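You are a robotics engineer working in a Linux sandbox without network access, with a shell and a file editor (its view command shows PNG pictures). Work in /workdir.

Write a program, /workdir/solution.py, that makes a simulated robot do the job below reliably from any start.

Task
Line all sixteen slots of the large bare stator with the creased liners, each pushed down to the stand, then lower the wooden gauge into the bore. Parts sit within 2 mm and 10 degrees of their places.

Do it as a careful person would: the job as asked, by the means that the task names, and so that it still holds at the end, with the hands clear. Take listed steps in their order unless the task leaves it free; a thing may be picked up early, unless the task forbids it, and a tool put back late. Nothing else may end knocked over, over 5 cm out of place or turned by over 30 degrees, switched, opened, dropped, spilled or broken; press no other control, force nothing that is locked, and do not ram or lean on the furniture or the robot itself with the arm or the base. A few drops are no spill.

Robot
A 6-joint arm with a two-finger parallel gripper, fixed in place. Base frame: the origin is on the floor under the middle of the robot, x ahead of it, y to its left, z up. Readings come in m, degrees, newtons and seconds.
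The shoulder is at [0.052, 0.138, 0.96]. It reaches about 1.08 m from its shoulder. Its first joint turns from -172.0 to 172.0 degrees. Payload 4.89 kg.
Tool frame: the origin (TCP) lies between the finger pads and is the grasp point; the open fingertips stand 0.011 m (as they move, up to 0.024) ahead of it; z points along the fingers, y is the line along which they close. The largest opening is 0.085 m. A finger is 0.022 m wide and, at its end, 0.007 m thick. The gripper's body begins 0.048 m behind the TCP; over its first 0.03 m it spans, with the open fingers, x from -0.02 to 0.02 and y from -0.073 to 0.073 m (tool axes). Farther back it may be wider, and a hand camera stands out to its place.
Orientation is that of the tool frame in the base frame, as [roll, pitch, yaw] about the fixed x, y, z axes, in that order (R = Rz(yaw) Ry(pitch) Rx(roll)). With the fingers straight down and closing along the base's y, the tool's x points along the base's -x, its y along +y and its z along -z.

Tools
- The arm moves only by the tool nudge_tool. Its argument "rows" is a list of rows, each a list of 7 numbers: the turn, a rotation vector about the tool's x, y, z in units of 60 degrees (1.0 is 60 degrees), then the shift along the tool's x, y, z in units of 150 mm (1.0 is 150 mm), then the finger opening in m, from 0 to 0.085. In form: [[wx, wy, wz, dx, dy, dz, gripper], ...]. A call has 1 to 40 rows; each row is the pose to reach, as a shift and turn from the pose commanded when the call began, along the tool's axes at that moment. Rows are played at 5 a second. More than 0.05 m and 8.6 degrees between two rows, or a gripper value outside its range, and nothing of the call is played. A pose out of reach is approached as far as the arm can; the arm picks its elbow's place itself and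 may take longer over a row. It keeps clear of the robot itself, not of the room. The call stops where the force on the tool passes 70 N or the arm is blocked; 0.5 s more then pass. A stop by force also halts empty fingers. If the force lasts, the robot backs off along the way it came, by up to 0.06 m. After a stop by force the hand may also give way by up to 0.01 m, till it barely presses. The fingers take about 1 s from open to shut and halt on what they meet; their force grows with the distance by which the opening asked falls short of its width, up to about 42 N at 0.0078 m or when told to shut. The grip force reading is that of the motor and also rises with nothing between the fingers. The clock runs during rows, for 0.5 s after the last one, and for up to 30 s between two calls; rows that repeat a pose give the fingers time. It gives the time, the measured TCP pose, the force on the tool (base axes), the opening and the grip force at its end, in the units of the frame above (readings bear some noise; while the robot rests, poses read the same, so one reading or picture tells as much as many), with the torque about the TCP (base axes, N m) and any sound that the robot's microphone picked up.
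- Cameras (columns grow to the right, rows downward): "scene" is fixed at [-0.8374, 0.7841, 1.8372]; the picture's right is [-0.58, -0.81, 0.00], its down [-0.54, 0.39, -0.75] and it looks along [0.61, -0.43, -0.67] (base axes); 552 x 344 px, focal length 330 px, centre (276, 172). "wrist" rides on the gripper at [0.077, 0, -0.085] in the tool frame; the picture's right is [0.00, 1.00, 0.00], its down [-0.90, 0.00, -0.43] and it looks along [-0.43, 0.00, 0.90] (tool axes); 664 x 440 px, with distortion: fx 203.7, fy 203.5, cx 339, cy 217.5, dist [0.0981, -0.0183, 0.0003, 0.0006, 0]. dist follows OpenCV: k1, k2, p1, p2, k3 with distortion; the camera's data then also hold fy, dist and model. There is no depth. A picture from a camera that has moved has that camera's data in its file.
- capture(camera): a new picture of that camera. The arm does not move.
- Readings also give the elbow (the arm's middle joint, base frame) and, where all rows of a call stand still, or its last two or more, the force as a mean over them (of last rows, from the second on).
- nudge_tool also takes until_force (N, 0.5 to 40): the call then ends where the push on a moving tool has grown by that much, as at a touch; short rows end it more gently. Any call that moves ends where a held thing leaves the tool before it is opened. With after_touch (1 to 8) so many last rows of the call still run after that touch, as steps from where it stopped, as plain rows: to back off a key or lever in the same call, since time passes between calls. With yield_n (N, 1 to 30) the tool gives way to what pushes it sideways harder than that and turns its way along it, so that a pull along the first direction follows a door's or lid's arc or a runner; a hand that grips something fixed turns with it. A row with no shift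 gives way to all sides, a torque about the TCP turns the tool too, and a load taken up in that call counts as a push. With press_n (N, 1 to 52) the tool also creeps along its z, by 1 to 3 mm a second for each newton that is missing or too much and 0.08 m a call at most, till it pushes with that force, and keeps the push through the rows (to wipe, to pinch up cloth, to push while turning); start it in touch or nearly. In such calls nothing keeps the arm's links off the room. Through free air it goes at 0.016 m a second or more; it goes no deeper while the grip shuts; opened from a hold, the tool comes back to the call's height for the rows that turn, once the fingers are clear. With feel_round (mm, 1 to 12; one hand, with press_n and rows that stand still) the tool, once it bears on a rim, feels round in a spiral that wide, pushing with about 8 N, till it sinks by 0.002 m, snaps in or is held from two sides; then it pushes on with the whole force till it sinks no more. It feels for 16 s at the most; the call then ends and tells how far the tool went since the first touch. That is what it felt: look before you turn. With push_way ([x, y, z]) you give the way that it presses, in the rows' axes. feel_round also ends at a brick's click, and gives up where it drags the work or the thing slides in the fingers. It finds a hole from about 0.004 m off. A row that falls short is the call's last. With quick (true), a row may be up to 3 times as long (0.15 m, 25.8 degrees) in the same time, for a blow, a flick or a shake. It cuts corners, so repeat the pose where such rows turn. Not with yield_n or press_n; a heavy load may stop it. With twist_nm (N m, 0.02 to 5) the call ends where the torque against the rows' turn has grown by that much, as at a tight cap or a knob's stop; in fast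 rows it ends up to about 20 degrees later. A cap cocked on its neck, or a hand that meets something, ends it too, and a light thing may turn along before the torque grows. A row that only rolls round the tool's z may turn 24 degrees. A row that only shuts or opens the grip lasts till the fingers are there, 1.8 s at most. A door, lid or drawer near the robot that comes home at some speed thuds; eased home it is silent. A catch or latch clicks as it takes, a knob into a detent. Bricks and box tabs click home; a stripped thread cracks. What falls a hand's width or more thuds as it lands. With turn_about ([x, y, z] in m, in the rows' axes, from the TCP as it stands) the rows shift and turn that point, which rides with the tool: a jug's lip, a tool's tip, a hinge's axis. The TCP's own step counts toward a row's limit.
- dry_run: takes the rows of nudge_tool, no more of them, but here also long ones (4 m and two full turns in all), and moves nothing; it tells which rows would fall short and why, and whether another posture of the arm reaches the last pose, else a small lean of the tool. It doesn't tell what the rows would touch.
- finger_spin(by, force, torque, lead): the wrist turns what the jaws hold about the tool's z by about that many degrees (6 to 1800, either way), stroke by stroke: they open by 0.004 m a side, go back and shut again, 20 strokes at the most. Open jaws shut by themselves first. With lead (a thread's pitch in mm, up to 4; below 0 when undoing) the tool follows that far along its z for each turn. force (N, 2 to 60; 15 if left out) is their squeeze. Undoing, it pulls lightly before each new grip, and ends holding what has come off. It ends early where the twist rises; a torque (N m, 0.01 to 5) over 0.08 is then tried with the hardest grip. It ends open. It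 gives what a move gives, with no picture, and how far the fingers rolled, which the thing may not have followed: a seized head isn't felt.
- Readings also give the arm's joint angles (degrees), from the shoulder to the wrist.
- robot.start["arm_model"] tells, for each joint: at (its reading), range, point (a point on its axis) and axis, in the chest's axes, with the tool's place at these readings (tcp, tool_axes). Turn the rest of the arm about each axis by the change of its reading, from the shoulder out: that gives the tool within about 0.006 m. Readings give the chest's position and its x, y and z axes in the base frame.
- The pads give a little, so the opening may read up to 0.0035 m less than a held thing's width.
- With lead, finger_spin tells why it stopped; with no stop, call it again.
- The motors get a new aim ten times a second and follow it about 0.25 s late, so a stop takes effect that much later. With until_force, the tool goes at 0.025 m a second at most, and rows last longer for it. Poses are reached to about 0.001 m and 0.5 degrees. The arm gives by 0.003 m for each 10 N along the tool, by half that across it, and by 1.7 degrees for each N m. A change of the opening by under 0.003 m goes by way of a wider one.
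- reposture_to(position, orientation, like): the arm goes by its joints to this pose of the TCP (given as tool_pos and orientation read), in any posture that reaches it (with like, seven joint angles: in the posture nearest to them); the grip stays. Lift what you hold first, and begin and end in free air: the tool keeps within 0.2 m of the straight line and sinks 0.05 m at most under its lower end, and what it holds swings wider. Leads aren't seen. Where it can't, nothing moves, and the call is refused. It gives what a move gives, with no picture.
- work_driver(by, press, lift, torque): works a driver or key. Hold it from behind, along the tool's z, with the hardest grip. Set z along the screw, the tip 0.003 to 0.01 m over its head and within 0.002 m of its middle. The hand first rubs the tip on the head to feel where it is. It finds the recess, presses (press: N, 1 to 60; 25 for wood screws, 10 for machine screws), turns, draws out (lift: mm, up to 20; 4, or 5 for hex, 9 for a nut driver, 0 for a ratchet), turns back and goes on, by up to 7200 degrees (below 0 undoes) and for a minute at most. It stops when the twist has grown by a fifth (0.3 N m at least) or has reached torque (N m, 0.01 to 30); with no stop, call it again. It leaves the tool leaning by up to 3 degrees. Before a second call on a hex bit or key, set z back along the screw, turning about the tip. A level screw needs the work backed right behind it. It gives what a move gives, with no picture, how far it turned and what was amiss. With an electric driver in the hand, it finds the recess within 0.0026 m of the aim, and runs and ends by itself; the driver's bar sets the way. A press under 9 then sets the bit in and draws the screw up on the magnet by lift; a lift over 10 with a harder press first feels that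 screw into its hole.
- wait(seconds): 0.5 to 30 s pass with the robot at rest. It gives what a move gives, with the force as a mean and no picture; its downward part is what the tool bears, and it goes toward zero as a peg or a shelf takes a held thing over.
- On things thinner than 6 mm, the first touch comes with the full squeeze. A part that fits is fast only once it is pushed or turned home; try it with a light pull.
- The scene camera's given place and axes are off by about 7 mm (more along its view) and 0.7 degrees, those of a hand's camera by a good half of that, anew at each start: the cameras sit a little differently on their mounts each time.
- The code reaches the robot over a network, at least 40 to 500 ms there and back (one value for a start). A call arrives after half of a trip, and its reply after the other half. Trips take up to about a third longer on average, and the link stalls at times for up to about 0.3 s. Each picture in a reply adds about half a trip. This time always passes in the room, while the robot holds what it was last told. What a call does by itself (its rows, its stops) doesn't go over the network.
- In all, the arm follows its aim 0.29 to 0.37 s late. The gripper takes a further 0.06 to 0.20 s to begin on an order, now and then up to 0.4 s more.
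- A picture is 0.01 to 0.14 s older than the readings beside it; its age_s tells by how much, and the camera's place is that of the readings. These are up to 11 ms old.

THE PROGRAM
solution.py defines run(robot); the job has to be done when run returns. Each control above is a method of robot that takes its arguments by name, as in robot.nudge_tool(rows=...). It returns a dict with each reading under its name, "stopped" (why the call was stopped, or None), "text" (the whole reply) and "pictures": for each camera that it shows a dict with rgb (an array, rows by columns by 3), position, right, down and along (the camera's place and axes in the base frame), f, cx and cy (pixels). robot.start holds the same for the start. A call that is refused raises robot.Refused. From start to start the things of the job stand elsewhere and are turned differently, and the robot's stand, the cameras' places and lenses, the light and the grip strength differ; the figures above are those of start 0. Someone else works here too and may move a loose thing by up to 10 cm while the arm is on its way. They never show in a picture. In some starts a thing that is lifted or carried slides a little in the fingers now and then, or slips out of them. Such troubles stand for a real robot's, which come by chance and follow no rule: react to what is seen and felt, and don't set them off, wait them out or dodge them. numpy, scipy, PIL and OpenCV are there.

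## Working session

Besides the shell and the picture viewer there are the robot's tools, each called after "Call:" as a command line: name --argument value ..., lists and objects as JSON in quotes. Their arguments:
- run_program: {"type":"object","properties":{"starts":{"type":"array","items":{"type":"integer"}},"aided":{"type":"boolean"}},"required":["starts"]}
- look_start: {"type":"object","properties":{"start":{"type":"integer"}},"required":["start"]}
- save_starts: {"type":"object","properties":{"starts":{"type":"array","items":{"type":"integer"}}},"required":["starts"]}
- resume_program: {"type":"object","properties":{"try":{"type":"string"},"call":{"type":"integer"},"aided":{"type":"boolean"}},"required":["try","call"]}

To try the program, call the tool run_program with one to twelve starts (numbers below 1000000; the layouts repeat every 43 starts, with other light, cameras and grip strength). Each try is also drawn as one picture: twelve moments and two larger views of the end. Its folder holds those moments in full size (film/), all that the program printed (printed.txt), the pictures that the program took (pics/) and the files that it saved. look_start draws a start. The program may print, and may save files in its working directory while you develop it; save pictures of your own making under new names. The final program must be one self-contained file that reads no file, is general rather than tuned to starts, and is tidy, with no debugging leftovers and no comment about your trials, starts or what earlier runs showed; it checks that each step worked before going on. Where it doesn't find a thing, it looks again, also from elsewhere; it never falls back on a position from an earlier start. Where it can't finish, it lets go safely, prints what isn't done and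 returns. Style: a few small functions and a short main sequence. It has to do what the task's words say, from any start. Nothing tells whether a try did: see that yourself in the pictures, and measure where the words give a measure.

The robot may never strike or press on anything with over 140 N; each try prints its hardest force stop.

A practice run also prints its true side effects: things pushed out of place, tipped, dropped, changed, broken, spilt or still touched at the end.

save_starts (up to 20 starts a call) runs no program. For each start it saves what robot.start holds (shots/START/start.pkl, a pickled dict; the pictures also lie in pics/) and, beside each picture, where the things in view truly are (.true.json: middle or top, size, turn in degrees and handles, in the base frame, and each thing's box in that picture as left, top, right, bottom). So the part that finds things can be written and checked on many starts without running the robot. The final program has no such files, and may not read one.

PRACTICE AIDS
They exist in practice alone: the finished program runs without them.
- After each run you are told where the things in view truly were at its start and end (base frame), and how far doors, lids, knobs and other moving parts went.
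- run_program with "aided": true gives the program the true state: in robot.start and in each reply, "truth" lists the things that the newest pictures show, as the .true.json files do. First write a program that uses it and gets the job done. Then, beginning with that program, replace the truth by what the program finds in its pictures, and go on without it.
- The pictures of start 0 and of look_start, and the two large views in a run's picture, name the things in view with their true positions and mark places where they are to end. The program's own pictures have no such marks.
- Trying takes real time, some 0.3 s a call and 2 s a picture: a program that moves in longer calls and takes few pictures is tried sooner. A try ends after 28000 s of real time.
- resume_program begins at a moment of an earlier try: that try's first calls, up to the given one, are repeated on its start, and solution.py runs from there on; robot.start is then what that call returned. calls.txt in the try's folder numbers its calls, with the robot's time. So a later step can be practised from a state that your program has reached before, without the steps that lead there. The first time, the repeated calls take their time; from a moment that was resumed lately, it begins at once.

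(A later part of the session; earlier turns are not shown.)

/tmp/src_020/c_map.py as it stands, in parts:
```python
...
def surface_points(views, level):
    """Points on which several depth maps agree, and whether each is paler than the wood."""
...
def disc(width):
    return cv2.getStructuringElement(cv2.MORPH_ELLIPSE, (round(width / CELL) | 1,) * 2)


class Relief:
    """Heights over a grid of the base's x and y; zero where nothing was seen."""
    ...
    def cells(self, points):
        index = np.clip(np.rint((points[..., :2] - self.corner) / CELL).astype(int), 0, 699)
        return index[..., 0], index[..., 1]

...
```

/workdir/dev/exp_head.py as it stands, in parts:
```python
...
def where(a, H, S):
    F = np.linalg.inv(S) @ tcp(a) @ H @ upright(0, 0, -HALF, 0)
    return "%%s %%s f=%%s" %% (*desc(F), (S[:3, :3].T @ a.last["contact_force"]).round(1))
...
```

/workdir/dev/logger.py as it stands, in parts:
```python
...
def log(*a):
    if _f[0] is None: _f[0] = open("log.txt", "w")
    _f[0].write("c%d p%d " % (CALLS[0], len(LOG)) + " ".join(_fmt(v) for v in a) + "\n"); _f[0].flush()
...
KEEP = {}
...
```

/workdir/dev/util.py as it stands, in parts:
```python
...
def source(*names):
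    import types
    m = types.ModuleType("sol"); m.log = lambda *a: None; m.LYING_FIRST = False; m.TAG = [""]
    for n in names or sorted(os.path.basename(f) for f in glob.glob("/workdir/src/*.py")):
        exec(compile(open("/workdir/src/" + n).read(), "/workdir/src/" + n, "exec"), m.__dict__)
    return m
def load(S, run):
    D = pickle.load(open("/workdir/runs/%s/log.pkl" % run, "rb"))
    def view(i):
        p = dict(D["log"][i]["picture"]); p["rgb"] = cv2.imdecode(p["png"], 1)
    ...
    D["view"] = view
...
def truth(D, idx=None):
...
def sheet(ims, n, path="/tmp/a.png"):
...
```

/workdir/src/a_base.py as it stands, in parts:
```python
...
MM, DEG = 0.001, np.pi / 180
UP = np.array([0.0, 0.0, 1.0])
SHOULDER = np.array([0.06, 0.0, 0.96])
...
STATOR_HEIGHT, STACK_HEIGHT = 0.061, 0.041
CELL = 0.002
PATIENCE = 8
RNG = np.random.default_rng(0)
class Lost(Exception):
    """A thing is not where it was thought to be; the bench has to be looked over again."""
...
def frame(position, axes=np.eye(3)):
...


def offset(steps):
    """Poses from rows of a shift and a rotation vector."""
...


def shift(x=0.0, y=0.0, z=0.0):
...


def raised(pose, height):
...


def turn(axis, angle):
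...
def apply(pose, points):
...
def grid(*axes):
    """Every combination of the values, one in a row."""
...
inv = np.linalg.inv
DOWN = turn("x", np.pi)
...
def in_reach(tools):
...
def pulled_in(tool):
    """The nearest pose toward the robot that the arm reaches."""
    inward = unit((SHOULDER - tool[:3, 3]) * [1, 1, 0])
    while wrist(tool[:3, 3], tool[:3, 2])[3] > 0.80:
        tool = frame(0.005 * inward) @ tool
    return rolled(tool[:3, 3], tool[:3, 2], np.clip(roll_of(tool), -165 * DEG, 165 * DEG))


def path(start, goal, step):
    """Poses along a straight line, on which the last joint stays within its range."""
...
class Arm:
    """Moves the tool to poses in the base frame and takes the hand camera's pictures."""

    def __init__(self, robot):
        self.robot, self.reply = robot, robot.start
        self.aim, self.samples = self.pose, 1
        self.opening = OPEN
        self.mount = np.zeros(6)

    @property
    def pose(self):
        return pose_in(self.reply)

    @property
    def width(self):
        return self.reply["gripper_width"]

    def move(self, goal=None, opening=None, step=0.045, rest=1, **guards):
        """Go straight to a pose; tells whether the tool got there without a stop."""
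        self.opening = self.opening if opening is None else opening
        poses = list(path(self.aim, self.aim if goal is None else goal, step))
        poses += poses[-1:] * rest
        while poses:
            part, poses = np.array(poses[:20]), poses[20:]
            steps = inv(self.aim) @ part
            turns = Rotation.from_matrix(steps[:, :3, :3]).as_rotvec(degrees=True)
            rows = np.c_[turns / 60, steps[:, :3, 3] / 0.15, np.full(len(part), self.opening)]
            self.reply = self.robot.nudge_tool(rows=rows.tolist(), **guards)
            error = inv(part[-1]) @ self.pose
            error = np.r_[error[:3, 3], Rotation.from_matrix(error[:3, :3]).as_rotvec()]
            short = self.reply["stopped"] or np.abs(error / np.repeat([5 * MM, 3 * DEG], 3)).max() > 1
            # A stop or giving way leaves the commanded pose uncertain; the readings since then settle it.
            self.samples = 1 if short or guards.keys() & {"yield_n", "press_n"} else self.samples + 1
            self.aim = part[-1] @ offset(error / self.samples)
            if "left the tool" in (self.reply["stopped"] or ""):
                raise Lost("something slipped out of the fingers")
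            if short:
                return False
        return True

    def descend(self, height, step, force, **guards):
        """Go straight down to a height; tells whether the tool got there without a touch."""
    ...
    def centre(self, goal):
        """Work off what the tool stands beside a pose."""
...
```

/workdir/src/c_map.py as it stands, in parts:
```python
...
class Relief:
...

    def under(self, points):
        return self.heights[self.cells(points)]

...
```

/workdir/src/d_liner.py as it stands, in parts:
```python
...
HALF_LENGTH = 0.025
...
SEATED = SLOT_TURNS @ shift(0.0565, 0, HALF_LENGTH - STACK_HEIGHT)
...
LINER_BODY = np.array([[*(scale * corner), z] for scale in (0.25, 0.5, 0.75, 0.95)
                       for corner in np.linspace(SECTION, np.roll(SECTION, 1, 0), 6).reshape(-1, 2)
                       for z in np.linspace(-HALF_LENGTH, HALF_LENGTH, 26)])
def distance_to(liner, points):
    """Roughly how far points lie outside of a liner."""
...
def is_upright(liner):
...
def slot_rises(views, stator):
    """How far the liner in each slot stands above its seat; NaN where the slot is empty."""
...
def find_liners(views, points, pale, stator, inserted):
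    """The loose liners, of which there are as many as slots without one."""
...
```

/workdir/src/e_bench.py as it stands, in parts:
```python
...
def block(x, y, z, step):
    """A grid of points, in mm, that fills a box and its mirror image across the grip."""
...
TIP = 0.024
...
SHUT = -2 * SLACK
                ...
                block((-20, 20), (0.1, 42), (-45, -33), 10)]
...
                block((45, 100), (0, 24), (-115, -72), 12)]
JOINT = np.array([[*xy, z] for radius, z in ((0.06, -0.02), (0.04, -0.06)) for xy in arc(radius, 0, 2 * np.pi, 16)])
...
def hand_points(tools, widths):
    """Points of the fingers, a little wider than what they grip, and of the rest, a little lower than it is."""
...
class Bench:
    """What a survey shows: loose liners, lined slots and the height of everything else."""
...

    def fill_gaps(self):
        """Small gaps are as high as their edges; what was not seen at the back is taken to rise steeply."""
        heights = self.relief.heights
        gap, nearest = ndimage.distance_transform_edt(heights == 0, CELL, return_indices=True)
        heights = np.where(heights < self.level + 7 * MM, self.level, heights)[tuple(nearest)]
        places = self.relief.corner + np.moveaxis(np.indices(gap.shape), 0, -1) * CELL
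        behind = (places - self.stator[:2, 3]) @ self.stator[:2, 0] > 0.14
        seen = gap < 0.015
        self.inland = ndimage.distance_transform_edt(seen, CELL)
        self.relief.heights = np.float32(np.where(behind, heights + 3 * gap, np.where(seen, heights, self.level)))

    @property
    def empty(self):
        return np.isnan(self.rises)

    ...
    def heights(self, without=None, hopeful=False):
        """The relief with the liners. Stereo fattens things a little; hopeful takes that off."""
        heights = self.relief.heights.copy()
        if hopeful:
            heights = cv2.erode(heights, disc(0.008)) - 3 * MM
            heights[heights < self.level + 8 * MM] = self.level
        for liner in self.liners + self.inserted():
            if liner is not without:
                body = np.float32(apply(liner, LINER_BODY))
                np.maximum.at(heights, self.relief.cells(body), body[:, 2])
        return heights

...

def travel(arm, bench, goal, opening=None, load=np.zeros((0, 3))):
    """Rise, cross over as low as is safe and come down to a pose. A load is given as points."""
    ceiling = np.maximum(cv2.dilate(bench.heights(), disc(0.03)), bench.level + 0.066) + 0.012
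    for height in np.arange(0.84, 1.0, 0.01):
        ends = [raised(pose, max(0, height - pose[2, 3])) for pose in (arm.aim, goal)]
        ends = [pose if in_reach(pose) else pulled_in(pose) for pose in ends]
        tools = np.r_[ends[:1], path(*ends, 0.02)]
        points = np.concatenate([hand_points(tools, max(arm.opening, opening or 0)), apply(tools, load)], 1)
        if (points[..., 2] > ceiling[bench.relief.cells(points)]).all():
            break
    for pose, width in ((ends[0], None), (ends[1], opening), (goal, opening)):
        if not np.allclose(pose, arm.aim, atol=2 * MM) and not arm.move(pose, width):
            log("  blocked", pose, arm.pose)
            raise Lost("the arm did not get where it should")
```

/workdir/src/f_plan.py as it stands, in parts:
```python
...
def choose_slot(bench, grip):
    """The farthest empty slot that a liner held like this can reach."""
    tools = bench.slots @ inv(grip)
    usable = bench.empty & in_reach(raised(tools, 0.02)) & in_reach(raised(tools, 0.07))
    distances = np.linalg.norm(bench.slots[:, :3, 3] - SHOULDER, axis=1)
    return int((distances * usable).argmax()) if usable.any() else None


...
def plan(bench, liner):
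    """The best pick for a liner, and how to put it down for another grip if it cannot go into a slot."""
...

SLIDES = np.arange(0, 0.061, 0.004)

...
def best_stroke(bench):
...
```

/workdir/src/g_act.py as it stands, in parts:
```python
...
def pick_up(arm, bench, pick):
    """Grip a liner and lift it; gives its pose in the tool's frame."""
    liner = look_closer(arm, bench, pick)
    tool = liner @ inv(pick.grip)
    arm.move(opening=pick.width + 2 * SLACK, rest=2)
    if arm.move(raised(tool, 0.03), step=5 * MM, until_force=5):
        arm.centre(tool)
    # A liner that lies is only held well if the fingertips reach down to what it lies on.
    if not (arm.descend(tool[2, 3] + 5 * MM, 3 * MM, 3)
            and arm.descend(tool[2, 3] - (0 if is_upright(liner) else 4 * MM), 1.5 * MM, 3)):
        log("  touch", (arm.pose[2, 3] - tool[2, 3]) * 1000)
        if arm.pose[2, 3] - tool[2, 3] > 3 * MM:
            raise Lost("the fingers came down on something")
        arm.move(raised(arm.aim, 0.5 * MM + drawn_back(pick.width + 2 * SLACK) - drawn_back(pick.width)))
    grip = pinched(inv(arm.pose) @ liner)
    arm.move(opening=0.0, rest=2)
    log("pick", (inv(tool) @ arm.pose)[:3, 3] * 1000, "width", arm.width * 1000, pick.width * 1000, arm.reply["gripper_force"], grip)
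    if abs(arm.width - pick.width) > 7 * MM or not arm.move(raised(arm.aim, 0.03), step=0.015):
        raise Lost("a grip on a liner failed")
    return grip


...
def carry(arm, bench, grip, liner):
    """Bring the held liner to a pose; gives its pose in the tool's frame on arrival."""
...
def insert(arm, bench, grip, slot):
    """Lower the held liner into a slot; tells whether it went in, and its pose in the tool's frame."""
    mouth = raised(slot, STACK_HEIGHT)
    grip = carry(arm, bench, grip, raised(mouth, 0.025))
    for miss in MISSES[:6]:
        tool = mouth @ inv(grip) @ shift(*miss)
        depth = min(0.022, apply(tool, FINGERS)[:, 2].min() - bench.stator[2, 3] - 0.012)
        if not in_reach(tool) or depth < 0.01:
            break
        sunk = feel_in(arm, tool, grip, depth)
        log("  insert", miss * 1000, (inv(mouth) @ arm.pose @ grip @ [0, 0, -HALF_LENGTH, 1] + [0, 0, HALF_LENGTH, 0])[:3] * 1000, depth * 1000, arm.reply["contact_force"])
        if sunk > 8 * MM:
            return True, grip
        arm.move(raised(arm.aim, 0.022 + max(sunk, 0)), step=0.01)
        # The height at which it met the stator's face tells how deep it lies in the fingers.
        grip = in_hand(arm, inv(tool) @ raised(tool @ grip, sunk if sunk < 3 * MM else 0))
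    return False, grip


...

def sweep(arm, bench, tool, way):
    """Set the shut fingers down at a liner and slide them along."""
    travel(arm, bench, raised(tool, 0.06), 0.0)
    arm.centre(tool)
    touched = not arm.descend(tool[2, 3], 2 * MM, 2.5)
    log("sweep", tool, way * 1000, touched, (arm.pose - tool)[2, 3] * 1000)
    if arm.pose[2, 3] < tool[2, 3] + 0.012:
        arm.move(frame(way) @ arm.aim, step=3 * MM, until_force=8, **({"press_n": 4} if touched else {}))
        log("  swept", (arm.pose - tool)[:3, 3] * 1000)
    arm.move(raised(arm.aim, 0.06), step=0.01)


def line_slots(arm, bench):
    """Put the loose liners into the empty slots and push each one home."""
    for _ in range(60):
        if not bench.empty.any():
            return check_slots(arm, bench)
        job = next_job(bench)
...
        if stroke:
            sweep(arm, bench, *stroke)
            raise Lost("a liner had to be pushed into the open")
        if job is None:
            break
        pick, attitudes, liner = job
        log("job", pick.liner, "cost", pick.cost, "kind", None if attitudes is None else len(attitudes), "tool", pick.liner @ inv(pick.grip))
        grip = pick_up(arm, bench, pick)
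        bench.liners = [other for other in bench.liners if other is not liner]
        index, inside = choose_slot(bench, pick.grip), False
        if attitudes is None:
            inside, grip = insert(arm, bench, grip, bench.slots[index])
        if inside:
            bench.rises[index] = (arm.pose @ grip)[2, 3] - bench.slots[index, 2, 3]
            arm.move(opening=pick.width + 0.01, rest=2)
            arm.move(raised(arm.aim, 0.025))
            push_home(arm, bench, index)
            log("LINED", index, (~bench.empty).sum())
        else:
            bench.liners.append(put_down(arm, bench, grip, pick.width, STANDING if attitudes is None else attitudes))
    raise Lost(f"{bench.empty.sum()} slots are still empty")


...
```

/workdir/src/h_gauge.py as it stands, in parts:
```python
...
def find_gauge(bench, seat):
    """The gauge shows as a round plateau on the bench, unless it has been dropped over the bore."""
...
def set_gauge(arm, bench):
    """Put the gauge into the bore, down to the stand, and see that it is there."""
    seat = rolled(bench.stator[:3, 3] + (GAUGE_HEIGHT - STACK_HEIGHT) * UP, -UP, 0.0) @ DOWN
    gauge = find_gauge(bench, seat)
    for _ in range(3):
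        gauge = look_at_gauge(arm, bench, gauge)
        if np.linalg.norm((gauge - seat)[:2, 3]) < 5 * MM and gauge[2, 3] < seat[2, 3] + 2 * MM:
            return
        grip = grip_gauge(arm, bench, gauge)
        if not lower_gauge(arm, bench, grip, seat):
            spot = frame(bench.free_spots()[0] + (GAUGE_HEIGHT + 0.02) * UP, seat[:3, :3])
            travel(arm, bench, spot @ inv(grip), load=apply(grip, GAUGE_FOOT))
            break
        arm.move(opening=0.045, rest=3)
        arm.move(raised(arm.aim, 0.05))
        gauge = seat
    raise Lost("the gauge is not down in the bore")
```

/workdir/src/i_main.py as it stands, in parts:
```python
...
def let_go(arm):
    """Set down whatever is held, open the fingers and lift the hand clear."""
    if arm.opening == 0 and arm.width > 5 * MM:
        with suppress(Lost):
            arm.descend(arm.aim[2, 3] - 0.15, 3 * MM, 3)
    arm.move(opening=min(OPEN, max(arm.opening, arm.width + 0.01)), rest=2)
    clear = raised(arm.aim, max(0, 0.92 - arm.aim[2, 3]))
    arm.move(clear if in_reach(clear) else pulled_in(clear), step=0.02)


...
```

```bash
cd /workdir/dev && cat > sw.py <<'EOF'
from util import *
import re
S=source(); r=sys.argv[1]; D=load(S,r); st=D['stator']; I=np.linalg.inv(st)
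idx=[i for i,l in enumerate(D['log']) if l['tag']=='survey']
def loose(k):
    out=[]
    for t in truth(D,idx[45*k:45*k+45]):
        if 'slot liner' in t['name']:
            p=S.apply(I,np.array([t['centre']]))[0]*1000
            if abs(np.hypot(*p[:2])-56.5)>1.5 or abs(p[2]+16)>1.5: out.append('(%.0f %.0f h%.0f y%d t%d)'%(p[0],p[1],p[2]+61,(t['yaw']-90-np.degrees(np.arctan2(st[1,0],st[0,0])))%180,t['tilt']))
    return ' '.join(sorted(out))
k=0
for l in open('/workdir/runs/%s/log.txt'%r):
    w=l.split()
    if w[2]=='SURVEY':
        if 45*k<len(idx) and (k or len(sys.argv)>2): print('S%d'%k,w[3:],loose(k))
        k+=1
    if w[2] in('sweep',):
        v=[np.array(m.split(),float) for m in re.findall(r'\[([^\]]*)\]',l)]
        tip=S.apply(I,(v[0]/1000+0.024*v[1])[None])[0]*1000
        print('   ',w[0],'sweep tip',(tip+[0,0,61]).round(0),'z',(I[:3,:3]@v[1]).round(1),'x',(I[:3,:3]@v[2]).round(1),'way',(I[:3,:3]@v[3]).round(0),w[-2:],end='')
    if w[2]=='swept': print(' ->',(I[:3,:3]@np.array(re.findall(r'\[([^\]]*)\]',l)[0].split(),float)).round(0))
    if w[2]=='LOST': print()
EOF
python3 sw.py 025_start45 | grep -v '^$'; python3 sw.py 025_start47 | grep -v '^$'
```

```text
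S1 ['8', '8'] (-11 111 h6 y158 t90) (-122 64 h6 y128 t90) (-160 -13 h6 y168 t90) (-220 -115 h6 y104 t90) (-230 -34 h10 y14 t90) (-44 -19 h67 y117 t90) (20 -117 h6 y37 t90) (28 -232 h9 y138 t90)
    c801 sweep tip [  20. -118.    8.] z [ 0.  0. -1.] x [ 0.9 -0.5  0. ] way [ 31. -18.   0.] ['True', '5.227'] -> [10. -6.  5.]
S2 ['3', '13'] (-11 111 h6 y158 t90) (27 -123 h6 y37 t90) (28 -232 h9 y138 t90)
    c903 sweep tip [-51. 110.   6.] z [ 0.  0. -1.] x [ 1. -0.  0.] way [62. -0.  0.] ['True', '2.063'] -> [ 4. -0.  2.]
S3 ['3', '13'] (-5 111 h6 y158 t90) (27 -123 h6 y37 t90) (28 -232 h9 y138 t90)
    c1004 sweep tip [-39. 102.   7.] z [ 0.1 -0.3 -1. ] x [ 0.2 -0.9  0.3] way [56. 15.  0.] ['True', '10.333'] -> [3. 2. 9.]
S4 ['3', '13'] (-5 111 h6 y158 t90) (27 -123 h6 y37 t90) (28 -232 h9 y138 t90)
    c1104 sweep tip [-40. 102.   6.] z [ 0.1 -0.3 -1. ] x [-0.2  0.9 -0.3] way [56. 15.  0.] ['True', '10.964'] -> [ 3.  0. 11.]
S5 ['3', '13'] (-5 111 h6 y158 t90) (27 -123 h6 y37 t90) (28 -232 h9 y138 t90)
    c1206 sweep tip [-47. 112.   6.] z [ 0.  0. -1.] x [-1.  -0.3  0. ] way [64. 17.  0.] ['False', '-0.026'] -> [63. 18.  0.]
S6 ['3', '13'] (27 -123 h6 y37 t90) (28 -232 h9 y138 t90) (48 111 h6 y156 t90)
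    c1357 sweep tip [  27. -123.    9.] z [ 0.  0. -1.] x [ 1.  -0.3  0. ] way [35. -9.  0.] ['True', '4.588'] -> [ 9. -2.  4.]
S7 ['2', '14'] (28 -232 h9 y138 t90) (31 -124 h6 y37 t90)
    c1461 sweep tip [  31. -125.    9.] z [ 0.  0. -1.] x [ 1.  -0.3  0. ] way [35. -9.  0.] ['True', '4.742'] -> [ 5. -1.  5.]
S8 ['2', '14'] (28 -232 h9 y138 t90) (34 -125 h6 y37 t90)
    c1565 sweep tip [  17. -231.   11.] z [ 0.  0. -1.] x [-0. -1.  0.] way [ -0. -36.   0.] ['True', '6.623'] -> [ -1. -35. -11.]
S9 ['2', '14'] (29 -235 h6 y137 t90) (34 -125 h6 y37 t90)
    c1665 sweep tip [  17. -231.    7.] z [ 0.3 -0.  -1. ] x [0. 1. 0.] way [ -0. -36.   0.] ['True', '6.239'] -> [  4. -36.  -6.]
S10 ['2', '14'] (31 -236 h6 y137 t90) (34 -125 h6 y37 t90)
    c1764 sweep tip [  17. -193.    3.] z [ 0.  0. -1.] x [-1.  0.  0.] way [ -0. -42.   0.] ['True', '39.741']
S11 ['2', '14'] (31 -236 h6 y137 t90) (34 -125 h6 y37 t90)
    c1863 sweep tip [  17. -235.    9.] z [ 0.  0. -1.] x [-0.3 -1.   0. ] way [ -9. -35.   0.] ['True', '4.660'] -> [ -9. -34.  -9.]
S12 ['2', '14'] (30 -237 h6 y137 t90) (34 -125 h6 y37 t90)
    c1964 sweep tip [  28. -240.   12.] z [ 0.3 -0.1 -1. ] x [-0.9  0.2 -0.3] way [ -9. -35.   0.] ['True', '2.829'] -> [ -5. -35.  -8.]
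S13 ['2', '14'] (30 -237 h6 y137 t90) (34 -125 h6 y37 t90)
    c2064 sweep tip [  17. -239.    5.] z [ 0.  0. -1.] x [0. 1. 0.] way [ -0. -36.   0.] ['True', '7.883'] -> [ -0. -34.  -5.]
S14 ['2', '14'] (30 -237 h6 y137 t90) (34 -125 h6 y37 t90)
    c2164 sweep tip [  18. -236.    7.] z [ 0.3 -0.1 -1. ] x [-0.9  0.2 -0.3] way [ -9. -35.   0.] ['True', '6.183'] -> [ -3. -25.  -3.]
S1 ['3', '11'] (-136 -96 h-734 y8 t90) (-195 -27 h6 y19 t90) (-26 -56 h71 y131 t90) (-444 -609 h-734 y73 t90) (121 -43 h6 y27 t90)
    c623 sweep tip [ -6. -93.  67.] z [ 0.  0. -1.] x [-0.7  0.7  0. ] way [-44.  44.   0.] ['False', '-0.222'] -> [-21.  23.   2.]
S2 ['3', '11'] (-136 -96 h-734 y8 t90) (-29 -46 h76 y176 t68) (-444 -609 h-734 y73 t90) (-48 -66 h67 y90 t90) (121 -43 h6 y27 t90)
    c821 sweep tip [120. -44.  11.] z [ 0.3  0.  -1. ] x [-1.  -0.  -0.3] way [-0. 36.  0.] ['True', '4.371'] -> [ 5. 35. -8.]
S3 ['1', '13'] (-136 -96 h-734 y8 t90) (-444 -609 h-734 y73 t90) (120 -43 h6 y27 t90)
    c923 sweep tip [121. -44.   5.] z [ 0.3  0.  -1. ] x [-1.  -0.  -0.3] way [-0. 36.  0.] ['True', '10.740'] -> [ 5. 34. -2.]
S4 ['1', '13'] (-136 -96 h-734 y8 t90) (-444 -609 h-734 y73 t90) (120 -43 h6 y27 t90)
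    c1024 sweep tip [111. -76.   6.] z [ 0.3 -0.1 -1. ] x [ 0.9 -0.2  0.3] way [ 7. 25.  0.] ['False', '-0.563'] -> [ 7. 25. -1.]
S5 ['1', '13'] (-136 -96 h-734 y8 t90) (-444 -609 h-734 y73 t90) (118 -23 h6 y28 t90)
    c1125 sweep tip [119. -23.   5.] z [ 0.3  0.  -1. ] x [-1.  -0.  -0.3] way [-0. 36.  0.] ['True', '10.101'] -> [ 4. 35. -2.]
S6 ['1', '13'] (-136 -96 h-734 y8 t90) (-444 -609 h-734 y73 t90) (118 -23 h6 y28 t90)
    c1224 sweep tip [120. -29.   7.] z [ 0.3  0.  -1. ] x [-1.  -0.  -0.3] way [-0. 36.  0.] ['True', '10.147'] -> [ 4. 37. -3.]
S7 ['1', '13'] (-136 -96 h-734 y8 t90) (-444 -609 h-734 y73 t90) (118 -22 h6 y28 t90)
S8 ['1', '13'] (-136 -96 h-734 y8 t90) (-444 -609 h-734 y73 t90) (118 -22 h6 y28 t90)
    c1418 sweep tip [119. -21.   6.] z [ 0.3  0.  -1. ] x [-1.  -0.  -0.3] way [-0. 36.  0.] ['True', '8.713'] -> [ 4. 36. -3.]
S9 ['1', '13'] (-136 -96 h-734 y8 t90) (-444 -609 h-734 y73 t90) (118 -22 h6 y28 t90)
    c1518 sweep tip [119. -27.   7.] z [ 0.3  0.  -1. ] x [-1.  -0.  -0.3] way [-0. 36.  0.] ['True', '9.864'] -> [ 3. 36. -3.]
S10 ['1', '13'] (-136 -96 h-734 y8 t90) (-444 -609 h-734 y73 t90) (119 -19 h6 y28 t90)
    c1618 sweep tip [119. -66.   6.] z [ 0.3 -0.1 -1. ] x [ 0.9 -0.2  0.3] way [ 5. 17.  0.] ['False', '-0.359'] -> [ 5. 17. -0.]
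```

```bash
cd /workdir/dev && python3 sw.py 020_start51 | grep -v '^$' | cut -c1-400; python3 sw.py 020_start46 | grep -v '^$';python3 sw.py 020_start77 | grep -v '^$'; cd ..; python3 - <<'EOF'
import pickle,numpy as np,re
for r,cs in (('020_start51',(201,484)),('020_start46',(416,565)),('020_start77',(464,)),('025_start47',()),('025_start45',())):
    D=pickle.load(open('runs/%s/log.pkl'%r,'rb')); I=np.linalg.inv(D['stator'])
    C=open('runs/%s/calls.txt'%r).read().split('\n'); L=open('runs/%s/log.txt'%r).read().split('\n')
    for c in cs:
        j=[l for l in L if ' job ' in l and int(l.split()[0][1:])<c][-1]
        p=np.array(re.findall(r'\[([^\]]*)\]',j)[0].split(),float)/1000
        print(r,c,'from',((I@np.r_[p,1])[:2]*1000).round(),[x.split()[1] for x in C[c-5:c+1]])
    if not cs:
        for k,l in enumerate(L):
            if 'DROPPED' in l:
                j=[x for x in L[:k] if ' rim ' in x][-1]; p=np.array(re.findall(r'\[([^\]]*)\]',j)[0].split(),float)/1000
                print(r,l,'from',((I@np.r_[p,1])[:2]*1000).round())
EOF
grep -c . runs/025_start47/log.txt; grep "reply" runs/025_start47/log.txt | head
```

```text
S1 ['13', '3'] (-113 -108 h6 y86 t90) (-118 56 h25 y85 t0) (-148 -31 h25 y75 t0) (-180 130 h25 y105 t0) (-201 -68 h25 y65 t0) (-212 206 h25 y69 t0) (-213 77 h25 y2 t0) (-214 -146 h25 y68 t0) (-228 -181 h10 y8 t90) (-243 126 h25 y15 t0) (-38 -315 h6 y17 t90) (-71 -289 h25 y96 t0) (3 -297 h10 y78 t90)
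S2 ['6', '10'] (-113 -108 h6 y86 t90) (-141 33 h6 y103 t90) (-214 -146 h25 y68 t0) (-228 -181 h10 y8 t90) (-38 -315 h6 y17 t90) (3 -297 h10 y78 t90)
S3 ['4', '12'] (-113 -108 h6 y86 t90) (-156 90 h6 y107 t90) (-38 -315 h6 y17 t90) (3 -297 h10 y78 t90)
S4 ['0', '16'] 
S1 ['4', '12'] (-133 -224 h39 y179 t0) (-218 63 h25 y18 t0) (-224 -21 h25 y125 t0) (-239 -203 h25 y108 t0)
S2 ['2', '14'] (-120 22 h6 y128 t90) (-239 -203 h25 y108 t0)
S1 ['2', '14'] (-126 -286 h6 y100 t90) (-38 -320 h6 y137 t90)
S2 ['1', '15'] (-130 -285 h6 y97 t90)
S3 ['1', '15'] (-130 -285 h6 y97 t90)
020_start51 201 from [   8. -268.] ['278.5', '280.2', '281.7', '283.0', '283.8', '285.3']
020_start51 484 from [-201.  -69.] ['691.8', '693.6', '695.1', '696.4', '701.0', '702.7']
020_start46 416 from [-152. -277.] ['692.5', '694.4', '696.0', '697.5', '699.9', '701.7']
020_start46 565 from [-224.  -21.] ['908.7', '910.7', '912.4', '913.8', '916.3', '918.1']
020_start77 464 from [-197. -292.] ['812.4', '814.3', '816.1', '817.8', '819.4', '821.4']
025_start47 c392 p91 DROPPED 0 from [-219.   60.]
025_start47 c407 p93 DROPPED 1 from [-188. -245.]
025_start47 c424 p95 DROPPED 2 from [-230.  -29.]
025_start47 c441 p97 DROPPED 3 from [-221. -287.]
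025_start47 c457 p99 DROPPED 4 from [-240. -103.]
025_start45 c383 p94 DROPPED 0 from [-202.   70.]
025_start45 c399 p96 DROPPED 1 from [-162.   -9.]
025_start45 c415 p98 DROPPED 2 from [-150.  -67.]
025_start45 c429 p100 DROPPED 3 from [-227.   -7.]
025_start45 c443 p102 DROPPED 4 from [-232. -272.]
332
```

View /workdir/runs/025_start47/film.png

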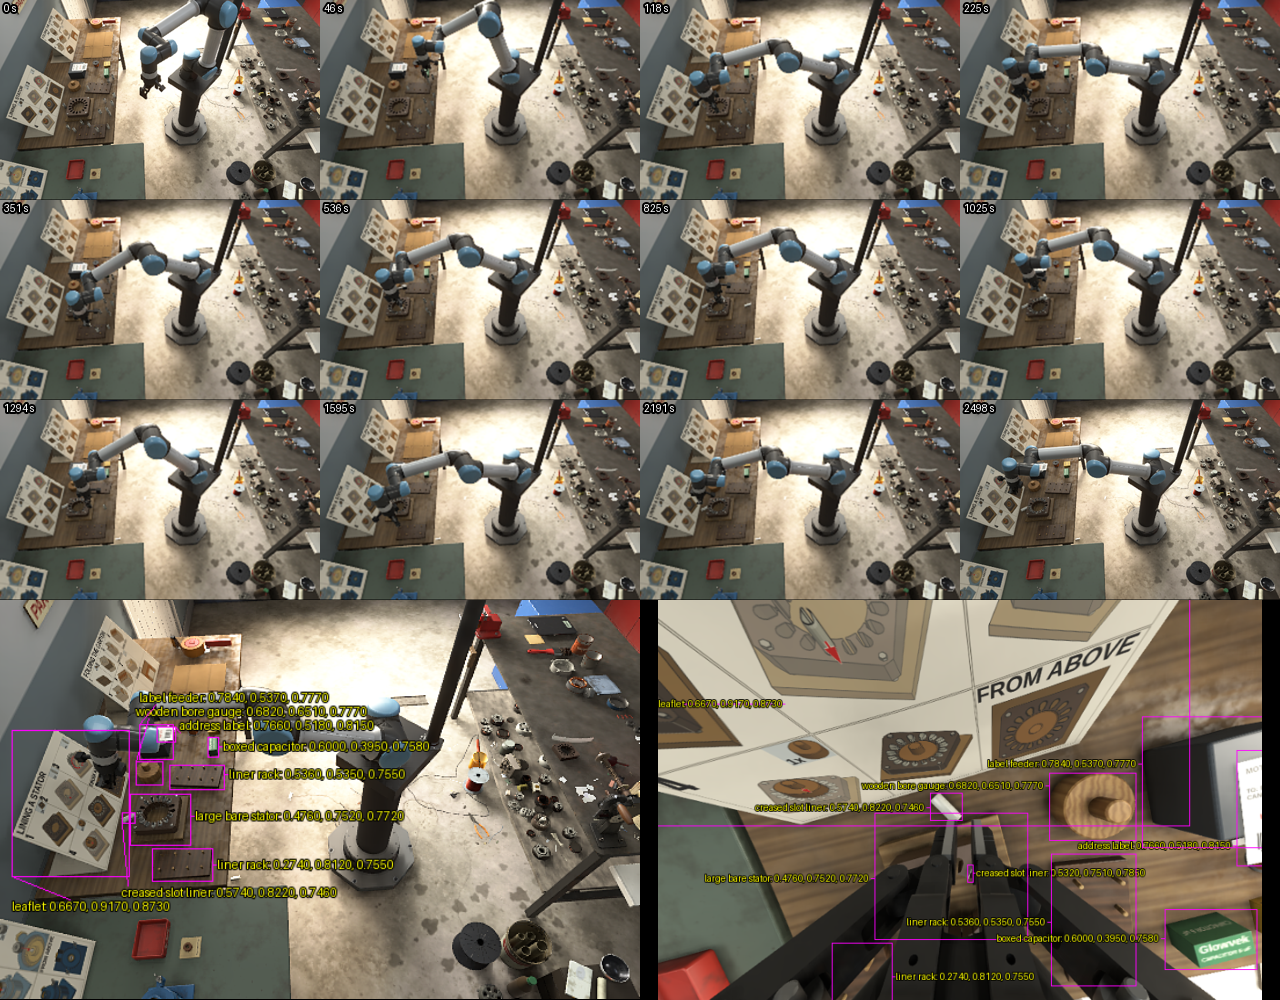

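```bash
cd /workdir && python3 - <<'EOF'
def sub(f,a,b):
    s=open(f).read(); assert s.count(a)==1,(f,a,s.count(a)); open(f,'w').write(s.replace(a,b))
def between(f,a,b,new):
    s=open(f).read(); i=s.index(a); j=s.index(b,i) if b else len(s); open(f,'w').write(s[:i]+new+s[j:])
A='src/a_base.py'
sub(A,'''    def move(self, goal=None, opening=None, step=0.045, rest=1, **guards):
        """Go straight to a pose; tells whether the tool got there without a stop."""
        self.opening = self.opening if opening is None else opening
        poses = list(path(self.aim, self.aim if goal is None else goal, step))
''','''    def move(self, goal=None, opening=None, step=0.045, rest=1, via=(), **guards):
        """Go in straight lines to a pose; tells whether the tool got there without a stop."""
        self.opening = self.opening if opening is None else opening
        stops = [self.aim, *via, self.aim if goal is None else goal]
        poses = [pose for start, end in zip(stops, stops[1:]) for pose in path(start, end, step)]
''')
sub(A,'PATIENCE = 8','PATIENCE = 10')
sub(A,'''    """The nearest pose toward the robot that the arm reaches."""
''','''    """The nearest pose toward the robot that the arm reaches."""
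    if in_reach(tool):
        return tool
''')
sub('src/i_main.py','''    clear = raised(arm.aim, max(0, 0.92 - arm.aim[2, 3]))
    arm.move(clear if in_reach(clear) else pulled_in(clear), step=0.02)''','''    arm.move(pulled_in(raised(arm.aim, max(0, 0.92 - arm.aim[2, 3]))), step=0.02)''')
sub('src/c_map.py','''    def under(self, points):''','''    def places(self):
        return self.corner + np.moveaxis(np.indices(self.heights.shape), 0, -1) * CELL

    def under(self, points):''')
E='src/e_bench.py'
sub(E,'''HOUSING = np.r_[block((-20, 20), (0, 73), (-78, -48), 15), block((-38, 38), (0, 38), (-200, -75), 20),
                block((45, 100), (0, 24), (-115, -72), 12)]''','''HOUSING = np.r_[block((-20, 20), (0, 60), (-50, -50), 12), block((-20, 20), (0, 70), (-85, -62), 14),
                block((-38, 38), (0, 38), (-200, -75), 20), block((45, 100), (0, 24), (-115, -72), 12)]''')
between(E,'    def fill_gaps','    @property','''    def fill_gaps(self):
        """Small gaps are as high as their edges; what was not seen at the back is taken to rise steeply."""
        heights = self.relief.heights
        gap, nearest = ndimage.distance_transform_edt(heights == 0, CELL, return_indices=True)
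        heights = np.where(heights < self.level + 0.011, self.level, heights)[tuple(nearest)]
        x, y = np.moveaxis((self.relief.places() - self.stator[:2, 3]) @ self.stator[:2, :2], -1, 0)
        self.relief.heights = np.float32(np.where(x > 0.14, heights + 3 * gap, np.where(gap < 0.015, heights, self.level)))
        # The stator's shape is known better than it is seen: bore, teeth, corners with bolts, stand and the bench around.
        radius, square, stand = np.hypot(x, y), np.maximum(abs(x), abs(y)), STATOR_HEIGHT - STACK_HEIGHT
        self.known = np.select([radius < 0.045, radius < 0.074, square < 0.074, square < 0.091, square < 0.099],
                               self.level + np.array([stand, STATOR_HEIGHT, STATOR_HEIGHT + 0.004, stand, 0]))
        self.inland = ndimage.distance_transform_edt((gap < 0.015) | (self.known > 0), CELL)

''')
sub(E,'''            heights[heights < self.level + 8 * MM] = self.level
''','''            heights[heights < self.level + 0.01] = self.level
        heights = np.float32(np.where(self.known > 0, self.known, heights))
''')
between(E,'def travel',None,'''def travel(arm, bench, goal, opening=None, load=np.zeros((0, 3))):
    """Rise, cross over and come down to a pose. A load, given as points, is carried as low as things allow."""
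    ceiling = np.maximum(cv2.dilate(bench.heights(), disc(0.03)), bench.level + (0 if len(load) else 0.066)) + 0.012
    tools = np.r_[arm.aim[None], path(arm.aim, goal, 0.02)]
    points = np.concatenate([hand_points(tools, max(arm.width, opening or 0)), apply(tools, load)], 1)
    lifts = (ceiling[bench.relief.cells(points)] - points[..., 2]).max(1)
    lifts[[0, -1]] = np.maximum(lifts[[0, -1]], 0)
    heights = np.minimum(tools[:, 2, 3] + (lifts if len(load) else np.maximum(lifts, 0)), 1.0)
    heights = np.minimum(np.maximum.accumulate(heights), np.maximum.accumulate(heights[::-1])[::-1])
    stops = [pulled_in(tool) for tool in raised(tools, ndimage.maximum_filter1d(heights, 3) - tools[:, 2, 3])]
    for leg, width in ((stops[:1], None), (stops[1:], opening), ([goal], opening)):
        if not np.allclose(leg[-1], arm.aim, atol=2 * MM) and not arm.move(leg[-1], width, 0.03, via=leg[:-1]):
            log("  blocked", leg[-1], arm.pose)
            raise Lost("the arm did not get where it should")


''')
F='src/f_plan.py'
sub(F,'''    usable = bench.empty & in_reach(raised(tools, 0.02)) & in_reach(raised(tools, 0.07))
''','''    usable = bench.empty & in_reach(raised(tools, 0.02)) & in_reach(raised(tools, 0.07))
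    for liner in bench.liners:
        usable &= distance_to(liner, raised(bench.slots, 0.025)[:, :3, 3]) > 0.016
''')
between(F,'SLIDES = ',None,'''# ---------------------------------------------------------------- choosing pushes
# Here places and directions on the bench are complex numbers.

SQUARE = np.array([x + 1j * y for x, y in grid(*[np.linspace(-1, 1, 5)] * 2) if max(abs(x), abs(y)) == 1])
STRIDE, STRIDES = 0.008, 18


def flat(points):
    return points[..., 0] + 1j * points[..., 1]


def value_at(bench, field, places):
    return field[bench.relief.cells(np.stack([places.real, places.imag], -1))]


def ease_of_grip(bench, liner, bottom):
    """For each place, by how much it is too near to things, too far from the robot or too near to an edge."""
    ground = bench.heights(liner)
    margins = [ndimage.distance_transform_edt(ground < bottom + height, CELL) - radius
               for height, radius in ((0.006, 0.026), (0.035, 0.044), (0.052, 0.065))]
    margins.append(0.89 - abs(flat(bench.relief.places()) - flat(SHOULDER)))
    brink = np.minimum(bench.inland - 0.06, ndimage.distance_transform_edt(ground > bottom - 0.025, CELL) - 0.01)
    return np.minimum(margins, 0).sum(0) + 10 * np.minimum(brink, 0)


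def shoved(bench, liner, bottom, tools, ways):
    """Foretell, stride by stride, where the liner's ends get as fingertips slide on; NaN once it jams."""
    length, width, spread = (HALF_LENGTH - 0.009) * abs(flat(liner[:3, 2])) + 0.009, 0.009, 0.015
    walls = ((bench.heights(liner, hopeful=True) > bottom + 6 * MM)
             & (Relief(bench.stator[:3, 3], apply(liner, LINER_BODY)).heights == 0))
    ways_out = CELL * flat(np.moveaxis(ndimage.distance_transform_edt(walls, return_indices=True)[1] - np.indices(walls.shape), 0, -1))
    fingers = flat(apply(tools, np.c_[0.011 * SQUARE.real, 0.007 * SQUARE.imag, np.full(16, TIP)]))
    place = flat(liner[:3, 3] + RNG.normal(0, MM, (len(tools), 1, 3)))
    heading = np.exp(1j * RNG.normal(np.angle(flat(liner[:3, 2])), 0.05, place.shape))
    for step in range(8 * STRIDES):
        if step % 8 == 0:
            yield place + heading * length * np.array([-0.6, 0, 0.6])
        fingers = fingers + STRIDE / 8 * ways
        local, rim = (fingers - place) / heading, place + heading * (length * SQUARE.real + 1j * width * SQUARE.imag)
        depths = np.maximum([length - abs(local.real), width - abs(local.imag)], 0)
        normals = -heading * np.where(depths[0] < depths[1], np.sign(local.real), 1j * np.sign(local.imag))
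        pushes = np.c_[depths.min(0) * (0.7 * normals + 0.4 * ways), value_at(bench, ways_out, np.nan_to_num(rim))]
        twists = (np.conj(np.c_[fingers, rim] - place) * pushes).imag / spread
        shares = abs(pushes) ** 2 / (abs(pushes) ** 2 + twists ** 2 + 1e-12) / np.maximum((pushes != 0).sum(1, keepdims=True), 1)
        place = place + (shares * pushes).sum(1, keepdims=True)
        heading = heading * np.exp(1j * (shares * twists).sum(1, keepdims=True) / spread)
        place[depths.min(0).max(1) > 5 * MM] = np.nan


def plan_push(bench, liner):
    """The stroke of the shut fingers that leaves a liner easiest to grip: its gain, first tool pose and shift."""
    bottom = apply(liner, LINER_BODY)[:, 2].min()
    course, back, aside = RNG.uniform([0, 0.015, -0.025], [2 * np.pi, 0.05, 0.025], (12000, 3)).T
    courses = frame(np.r_[liner[:2, 3], bottom + 5 * MM]) @ turn("z", course)
    leans = offset(np.clip(RNG.normal(0, [0, 0, 0, 0.2, 0.2, 0], (len(back), 6)), -0.4, 0.4))
    tools = courses @ shift(-back, aside) @ leans @ turn("z", RNG.integers(0, 4, len(back)) * np.pi / 2) @ DOWN @ shift(z=-TIP)
    room = bench.room(tools, SHUT)
    usable = np.flatnonzero(room > 1)[:1000]
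    if len(usable) == 0:
        return 0, None, None
    tools, shifts = tools[usable], courses[usable, :3, 0] * STRIDE * np.arange(STRIDES)[:, None, None]
    rooms = np.minimum.accumulate(bench.room((frame(shifts) @ tools).reshape(-1, 4, 4), SHUT, liner).reshape(STRIDES, -1))
    ends = np.array([list(shoved(bench, liner, bottom, tools, flat(shifts[1])[:, None] / STRIDE)) for _ in range(4)])
    ease = value_at(bench, ease_of_grip(bench, liner, bottom), np.nan_to_num(ends))
    ease = ease.max(-1) + ease.mean(-1)
    gains = np.where(np.isnan(ends[..., 0]), -0.005, ease - ease[:, :1].mean()).mean(0) - 0.03 * np.linalg.norm(shifts, axis=-1)
    gains *= np.array([0, 0.3, 0.7, 0.9, 1, 1])[np.minimum(rooms, room[usable])]
    stride, best = np.unravel_index(gains.argmax(), gains.shape)
    KEEP["ends"] = ends[:, stride, best]
    return gains[stride, best], tools[best], shifts[stride, best]


''')
G='src/g_act.py'
between(G,'def sweep','def line_slots','''def push_clear(arm, bench):
    """Push the liner that gains most by it into the open; tells whether there was one."""
    gain, tool, way = max((plan_push(bench, liner) for liner in bench.liners), key=lambda push: push[0], default=(0, 0, 0))
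    if gain < MM:
        return False
    travel(arm, bench, raised(tool, 0.06), 0.0)
    arm.centre(tool)
    touched = not arm.descend(tool[2, 3], 2 * MM, 2.5)
    log("sweep", tool, way * 1000, gain * 1000, touched, (arm.pose - tool)[2, 3] * 1000)
    if arm.pose[2, 3] < tool[2, 3] + 7 * MM:
        arm.move(frame(way + touched * 0.5 * MM * UP) @ arm.aim, step=4 * MM, until_force=6)
        log("  swept", (arm.pose - tool)[:3, 3] * 1000)
    arm.move(raised(arm.aim, 0.06), step=0.01)
    return True


''')
sub(G,'''        stroke = best_stroke(bench) if job is None or job[0].cost > RNG.uniform(10, 13) else None
        if stroke:
            sweep(arm, bench, *stroke)
''','''        if (job is None or job[0].cost > RNG.uniform(10, 14)) and push_clear(arm, bench):
''')
sub(G,'''arm.move(raised(arm.aim, 0.03), step=0.015)''','''arm.move(raised(arm.aim, 0.022), step=0.011)''')
sub(G,'''    grip = carry(arm, bench, grip, raised(mouth, 0.025))''','''    grip = carry(arm, bench, grip, raised(mouth, 0.021))''')
sub(G,'''        bench.liners = [other for other in bench.liners if other is not liner]
        index, inside''','''        bench.liners = [other for other in bench.liners if other is not liner]
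        index, inside''')
sub('src/h_gauge.py','''    gauge = find_gauge(bench, seat)
''','''    gauge = find_gauge(bench, seat)
    bench.known[abs(flat(bench.relief.places()) - flat(gauge[:3, 3])) < 0.044] = gauge[2, 3]
''')
EOF
sed -i 's/m.TAG = \[""\]/m.TAG = [""]; m.KEEP = {}/' dev/util.py
cat > dev/sim4.py <<'EOF'
from util import *
S=source(); globals().update({k:v for k,v in S.__dict__.items() if not k.startswith('__') and k not in('load','truth','sheet','source')})
def fmt(v): return "<%s z%s x%s>" % ((v[:3, 3] * 1000).round(0), v[:3, 2].round(2), v[:3, 0].round(2))
ims=[]
def cached(r,k):
    D=load(S,r); idx=[i for i,l in enumerate(D['log']) if l['tag']=='survey'][45*k:45*k+45]; V=[D['view'](i) for i in idx]; st=D['stator']
    f='/tmp/c_%s_%d.pkl'%(r,k)
    if not os.path.exists(f) or os.environ.get('NEW'):
        rises=slot_rises(V,st); P,pale=surface_points(V,st[2,3]-0.061)
        pickle.dump((rises,P,pale,find_liners(V,P,pale,st,list(raised(st@SEATED,rises)[~np.isnan(rises)]))),open(f,'wb'))
    rises,P,pale,L=pickle.load(open(f,'rb'))
    S.slot_rises=lambda *a:rises; S.surface_points=lambda *a:(P,pale); S.find_liners=lambda *a:L
    return Bench(V,st)
def draw(b,L,tool,way):
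    st=b.stator; c=L[:3,3]; n=400; sc=0.0006
    g=(np.indices((n,n)).transpose(1,2,0)-n/2)*-sc; P=c[:2]+g@st[:2,:2].T
    im=cv2.applyColorMap(np.uint8(np.clip((b.heights(L)[b.relief.cells(P)]-b.level)*3000,0,255)),cv2.COLORMAP_BONE)
    px=lambda p:tuple(int(v) for v in (n/2-(np.asarray(p)[:2]-c[:2])@st[:2,:2]/sc)[::-1])
    cv2.line(im,px(c-0.02*L[:3,2]),px(c+0.02*L[:3,2]),(0,160,0),28)
    if tool is not None:
        q=apply(tool,np.array([[x,y,TIP] for x,y in((.011,.007),(.011,-.007),(-.011,-.007),(-.011,.007))]))
        cv2.polylines(im,[np.array([px(p) for p in q])],True,(0,0,255),2); cv2.arrowedLine(im,px(q.mean(0)),px(q.mean(0)+way),(0,0,255),2)
        for e in S.KEEP['ends']:
            if np.isfinite(e).all(): cv2.line(im,px([e[0].real,e[0].imag]),px([e[2].real,e[2].imag]),(0,255,255),2)
    ims.append(im)
if __name__=='__main__':
  for a in sys.argv[1:]:
    r,k=a.split(':'); b=cached(r,int(k)); st=b.stator
    for L in list(b.liners):
        if is_upright(L): continue
        p=plan(b,L); print(r,fmt(inv(st)@L),p and round(p[0].cost,1),flush=True)
        if p and p[0].cost<9: continue
        t=time.time(); g,tool,way=plan_push(b,L); print('   gain %.1f'%(g*1000),tool is not None and (fmt(inv(st)@tool@shift(z=TIP)),st[:3,:2].T@way*1000),'%.1fs'%(time.time()-t))
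        draw(b,L,tool,way)
  sheet(ims,4)
EOF
cd dev; python3 sim4.py 018_start2:1 020_start77:2 025_start45:8 025_start47:1 025_start47:7 2>&1 | grep -v Warn
```

```text
018_start2 <[-10. 111. -53.] z[ 0.94 -0.35 -0.02] x[-0.31 -0.86  0.4 ]> None
  local, rim = (fingers - place) / heading, place + heading * (length * SQUARE.real + 1j * width * SQUARE.imag)
   gain 24.1 ('<[-55. 112. -55.] z[ 0.18 -0.21 -0.96] x[0.98 0.05 0.18]>', array([55.97,  1.83])) 3.8s
018_start2 <[  28. -231.  -52.] z[ 0.75 -0.66  0.01] x[ 0.31  0.35 -0.88]> None
   gain 18.0 ('<[  69. -268.  -55.] z[-0.18 -0.06 -0.98] x[ 0.25  0.96 -0.1 ]>', array([-46.31,  12.62])) 4.6s
020_start77 <[-130. -286.  -54.] z[-0.14  0.99 -0.03] x[ 0.99  0.13 -0.06]> 14.1
   gain 44.3 ('<[-158. -283.  -56.] z[ 0.2  -0.04 -0.98] x[-0.98 -0.09 -0.19]>', array([71.75,  6.04])) 5.9s
025_start45 <[  34. -126.  -53.] z[0.78 0.62 0.  ] x[ 0.62 -0.78 -0.06]> 7.9
025_start45 <[  29. -231.  -50.] z[ 0.75 -0.66 -0.  ] x[ 0.29  0.34 -0.89]> None
   gain 19.5 ('<[  46. -268.  -53.] z[ 0.11 -0.06 -0.99] x[0.55 0.83 0.01]>', array([-13.31,   8.88])) 5.2s
025_start47 <[-194.  -27.  -54.] z[ 0.94  0.34 -0.02] x[-0.33  0.93  0.18]> 4.0
025_start47 <[121. -44. -56.] z[0.87 0.49 0.07] x[-0.42  0.82 -0.39]> None
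   gain 0.0 False 0.3s
025_start47 <[-26. -56.  10.] z[-0.65  0.76  0.  ] x[ 0.2   0.17 -0.97]> 6.8
025_start47 <[119. -22. -52.] z[0.87 0.49 0.02] x[-0.42  0.73  0.54]> None
   gain 23.1 ('<[115.  -0. -55.] z[ 0.2   0.1  -0.98] x[-0.97 -0.09 -0.21]>', array([  5.72, -55.71])) 0.8s
```

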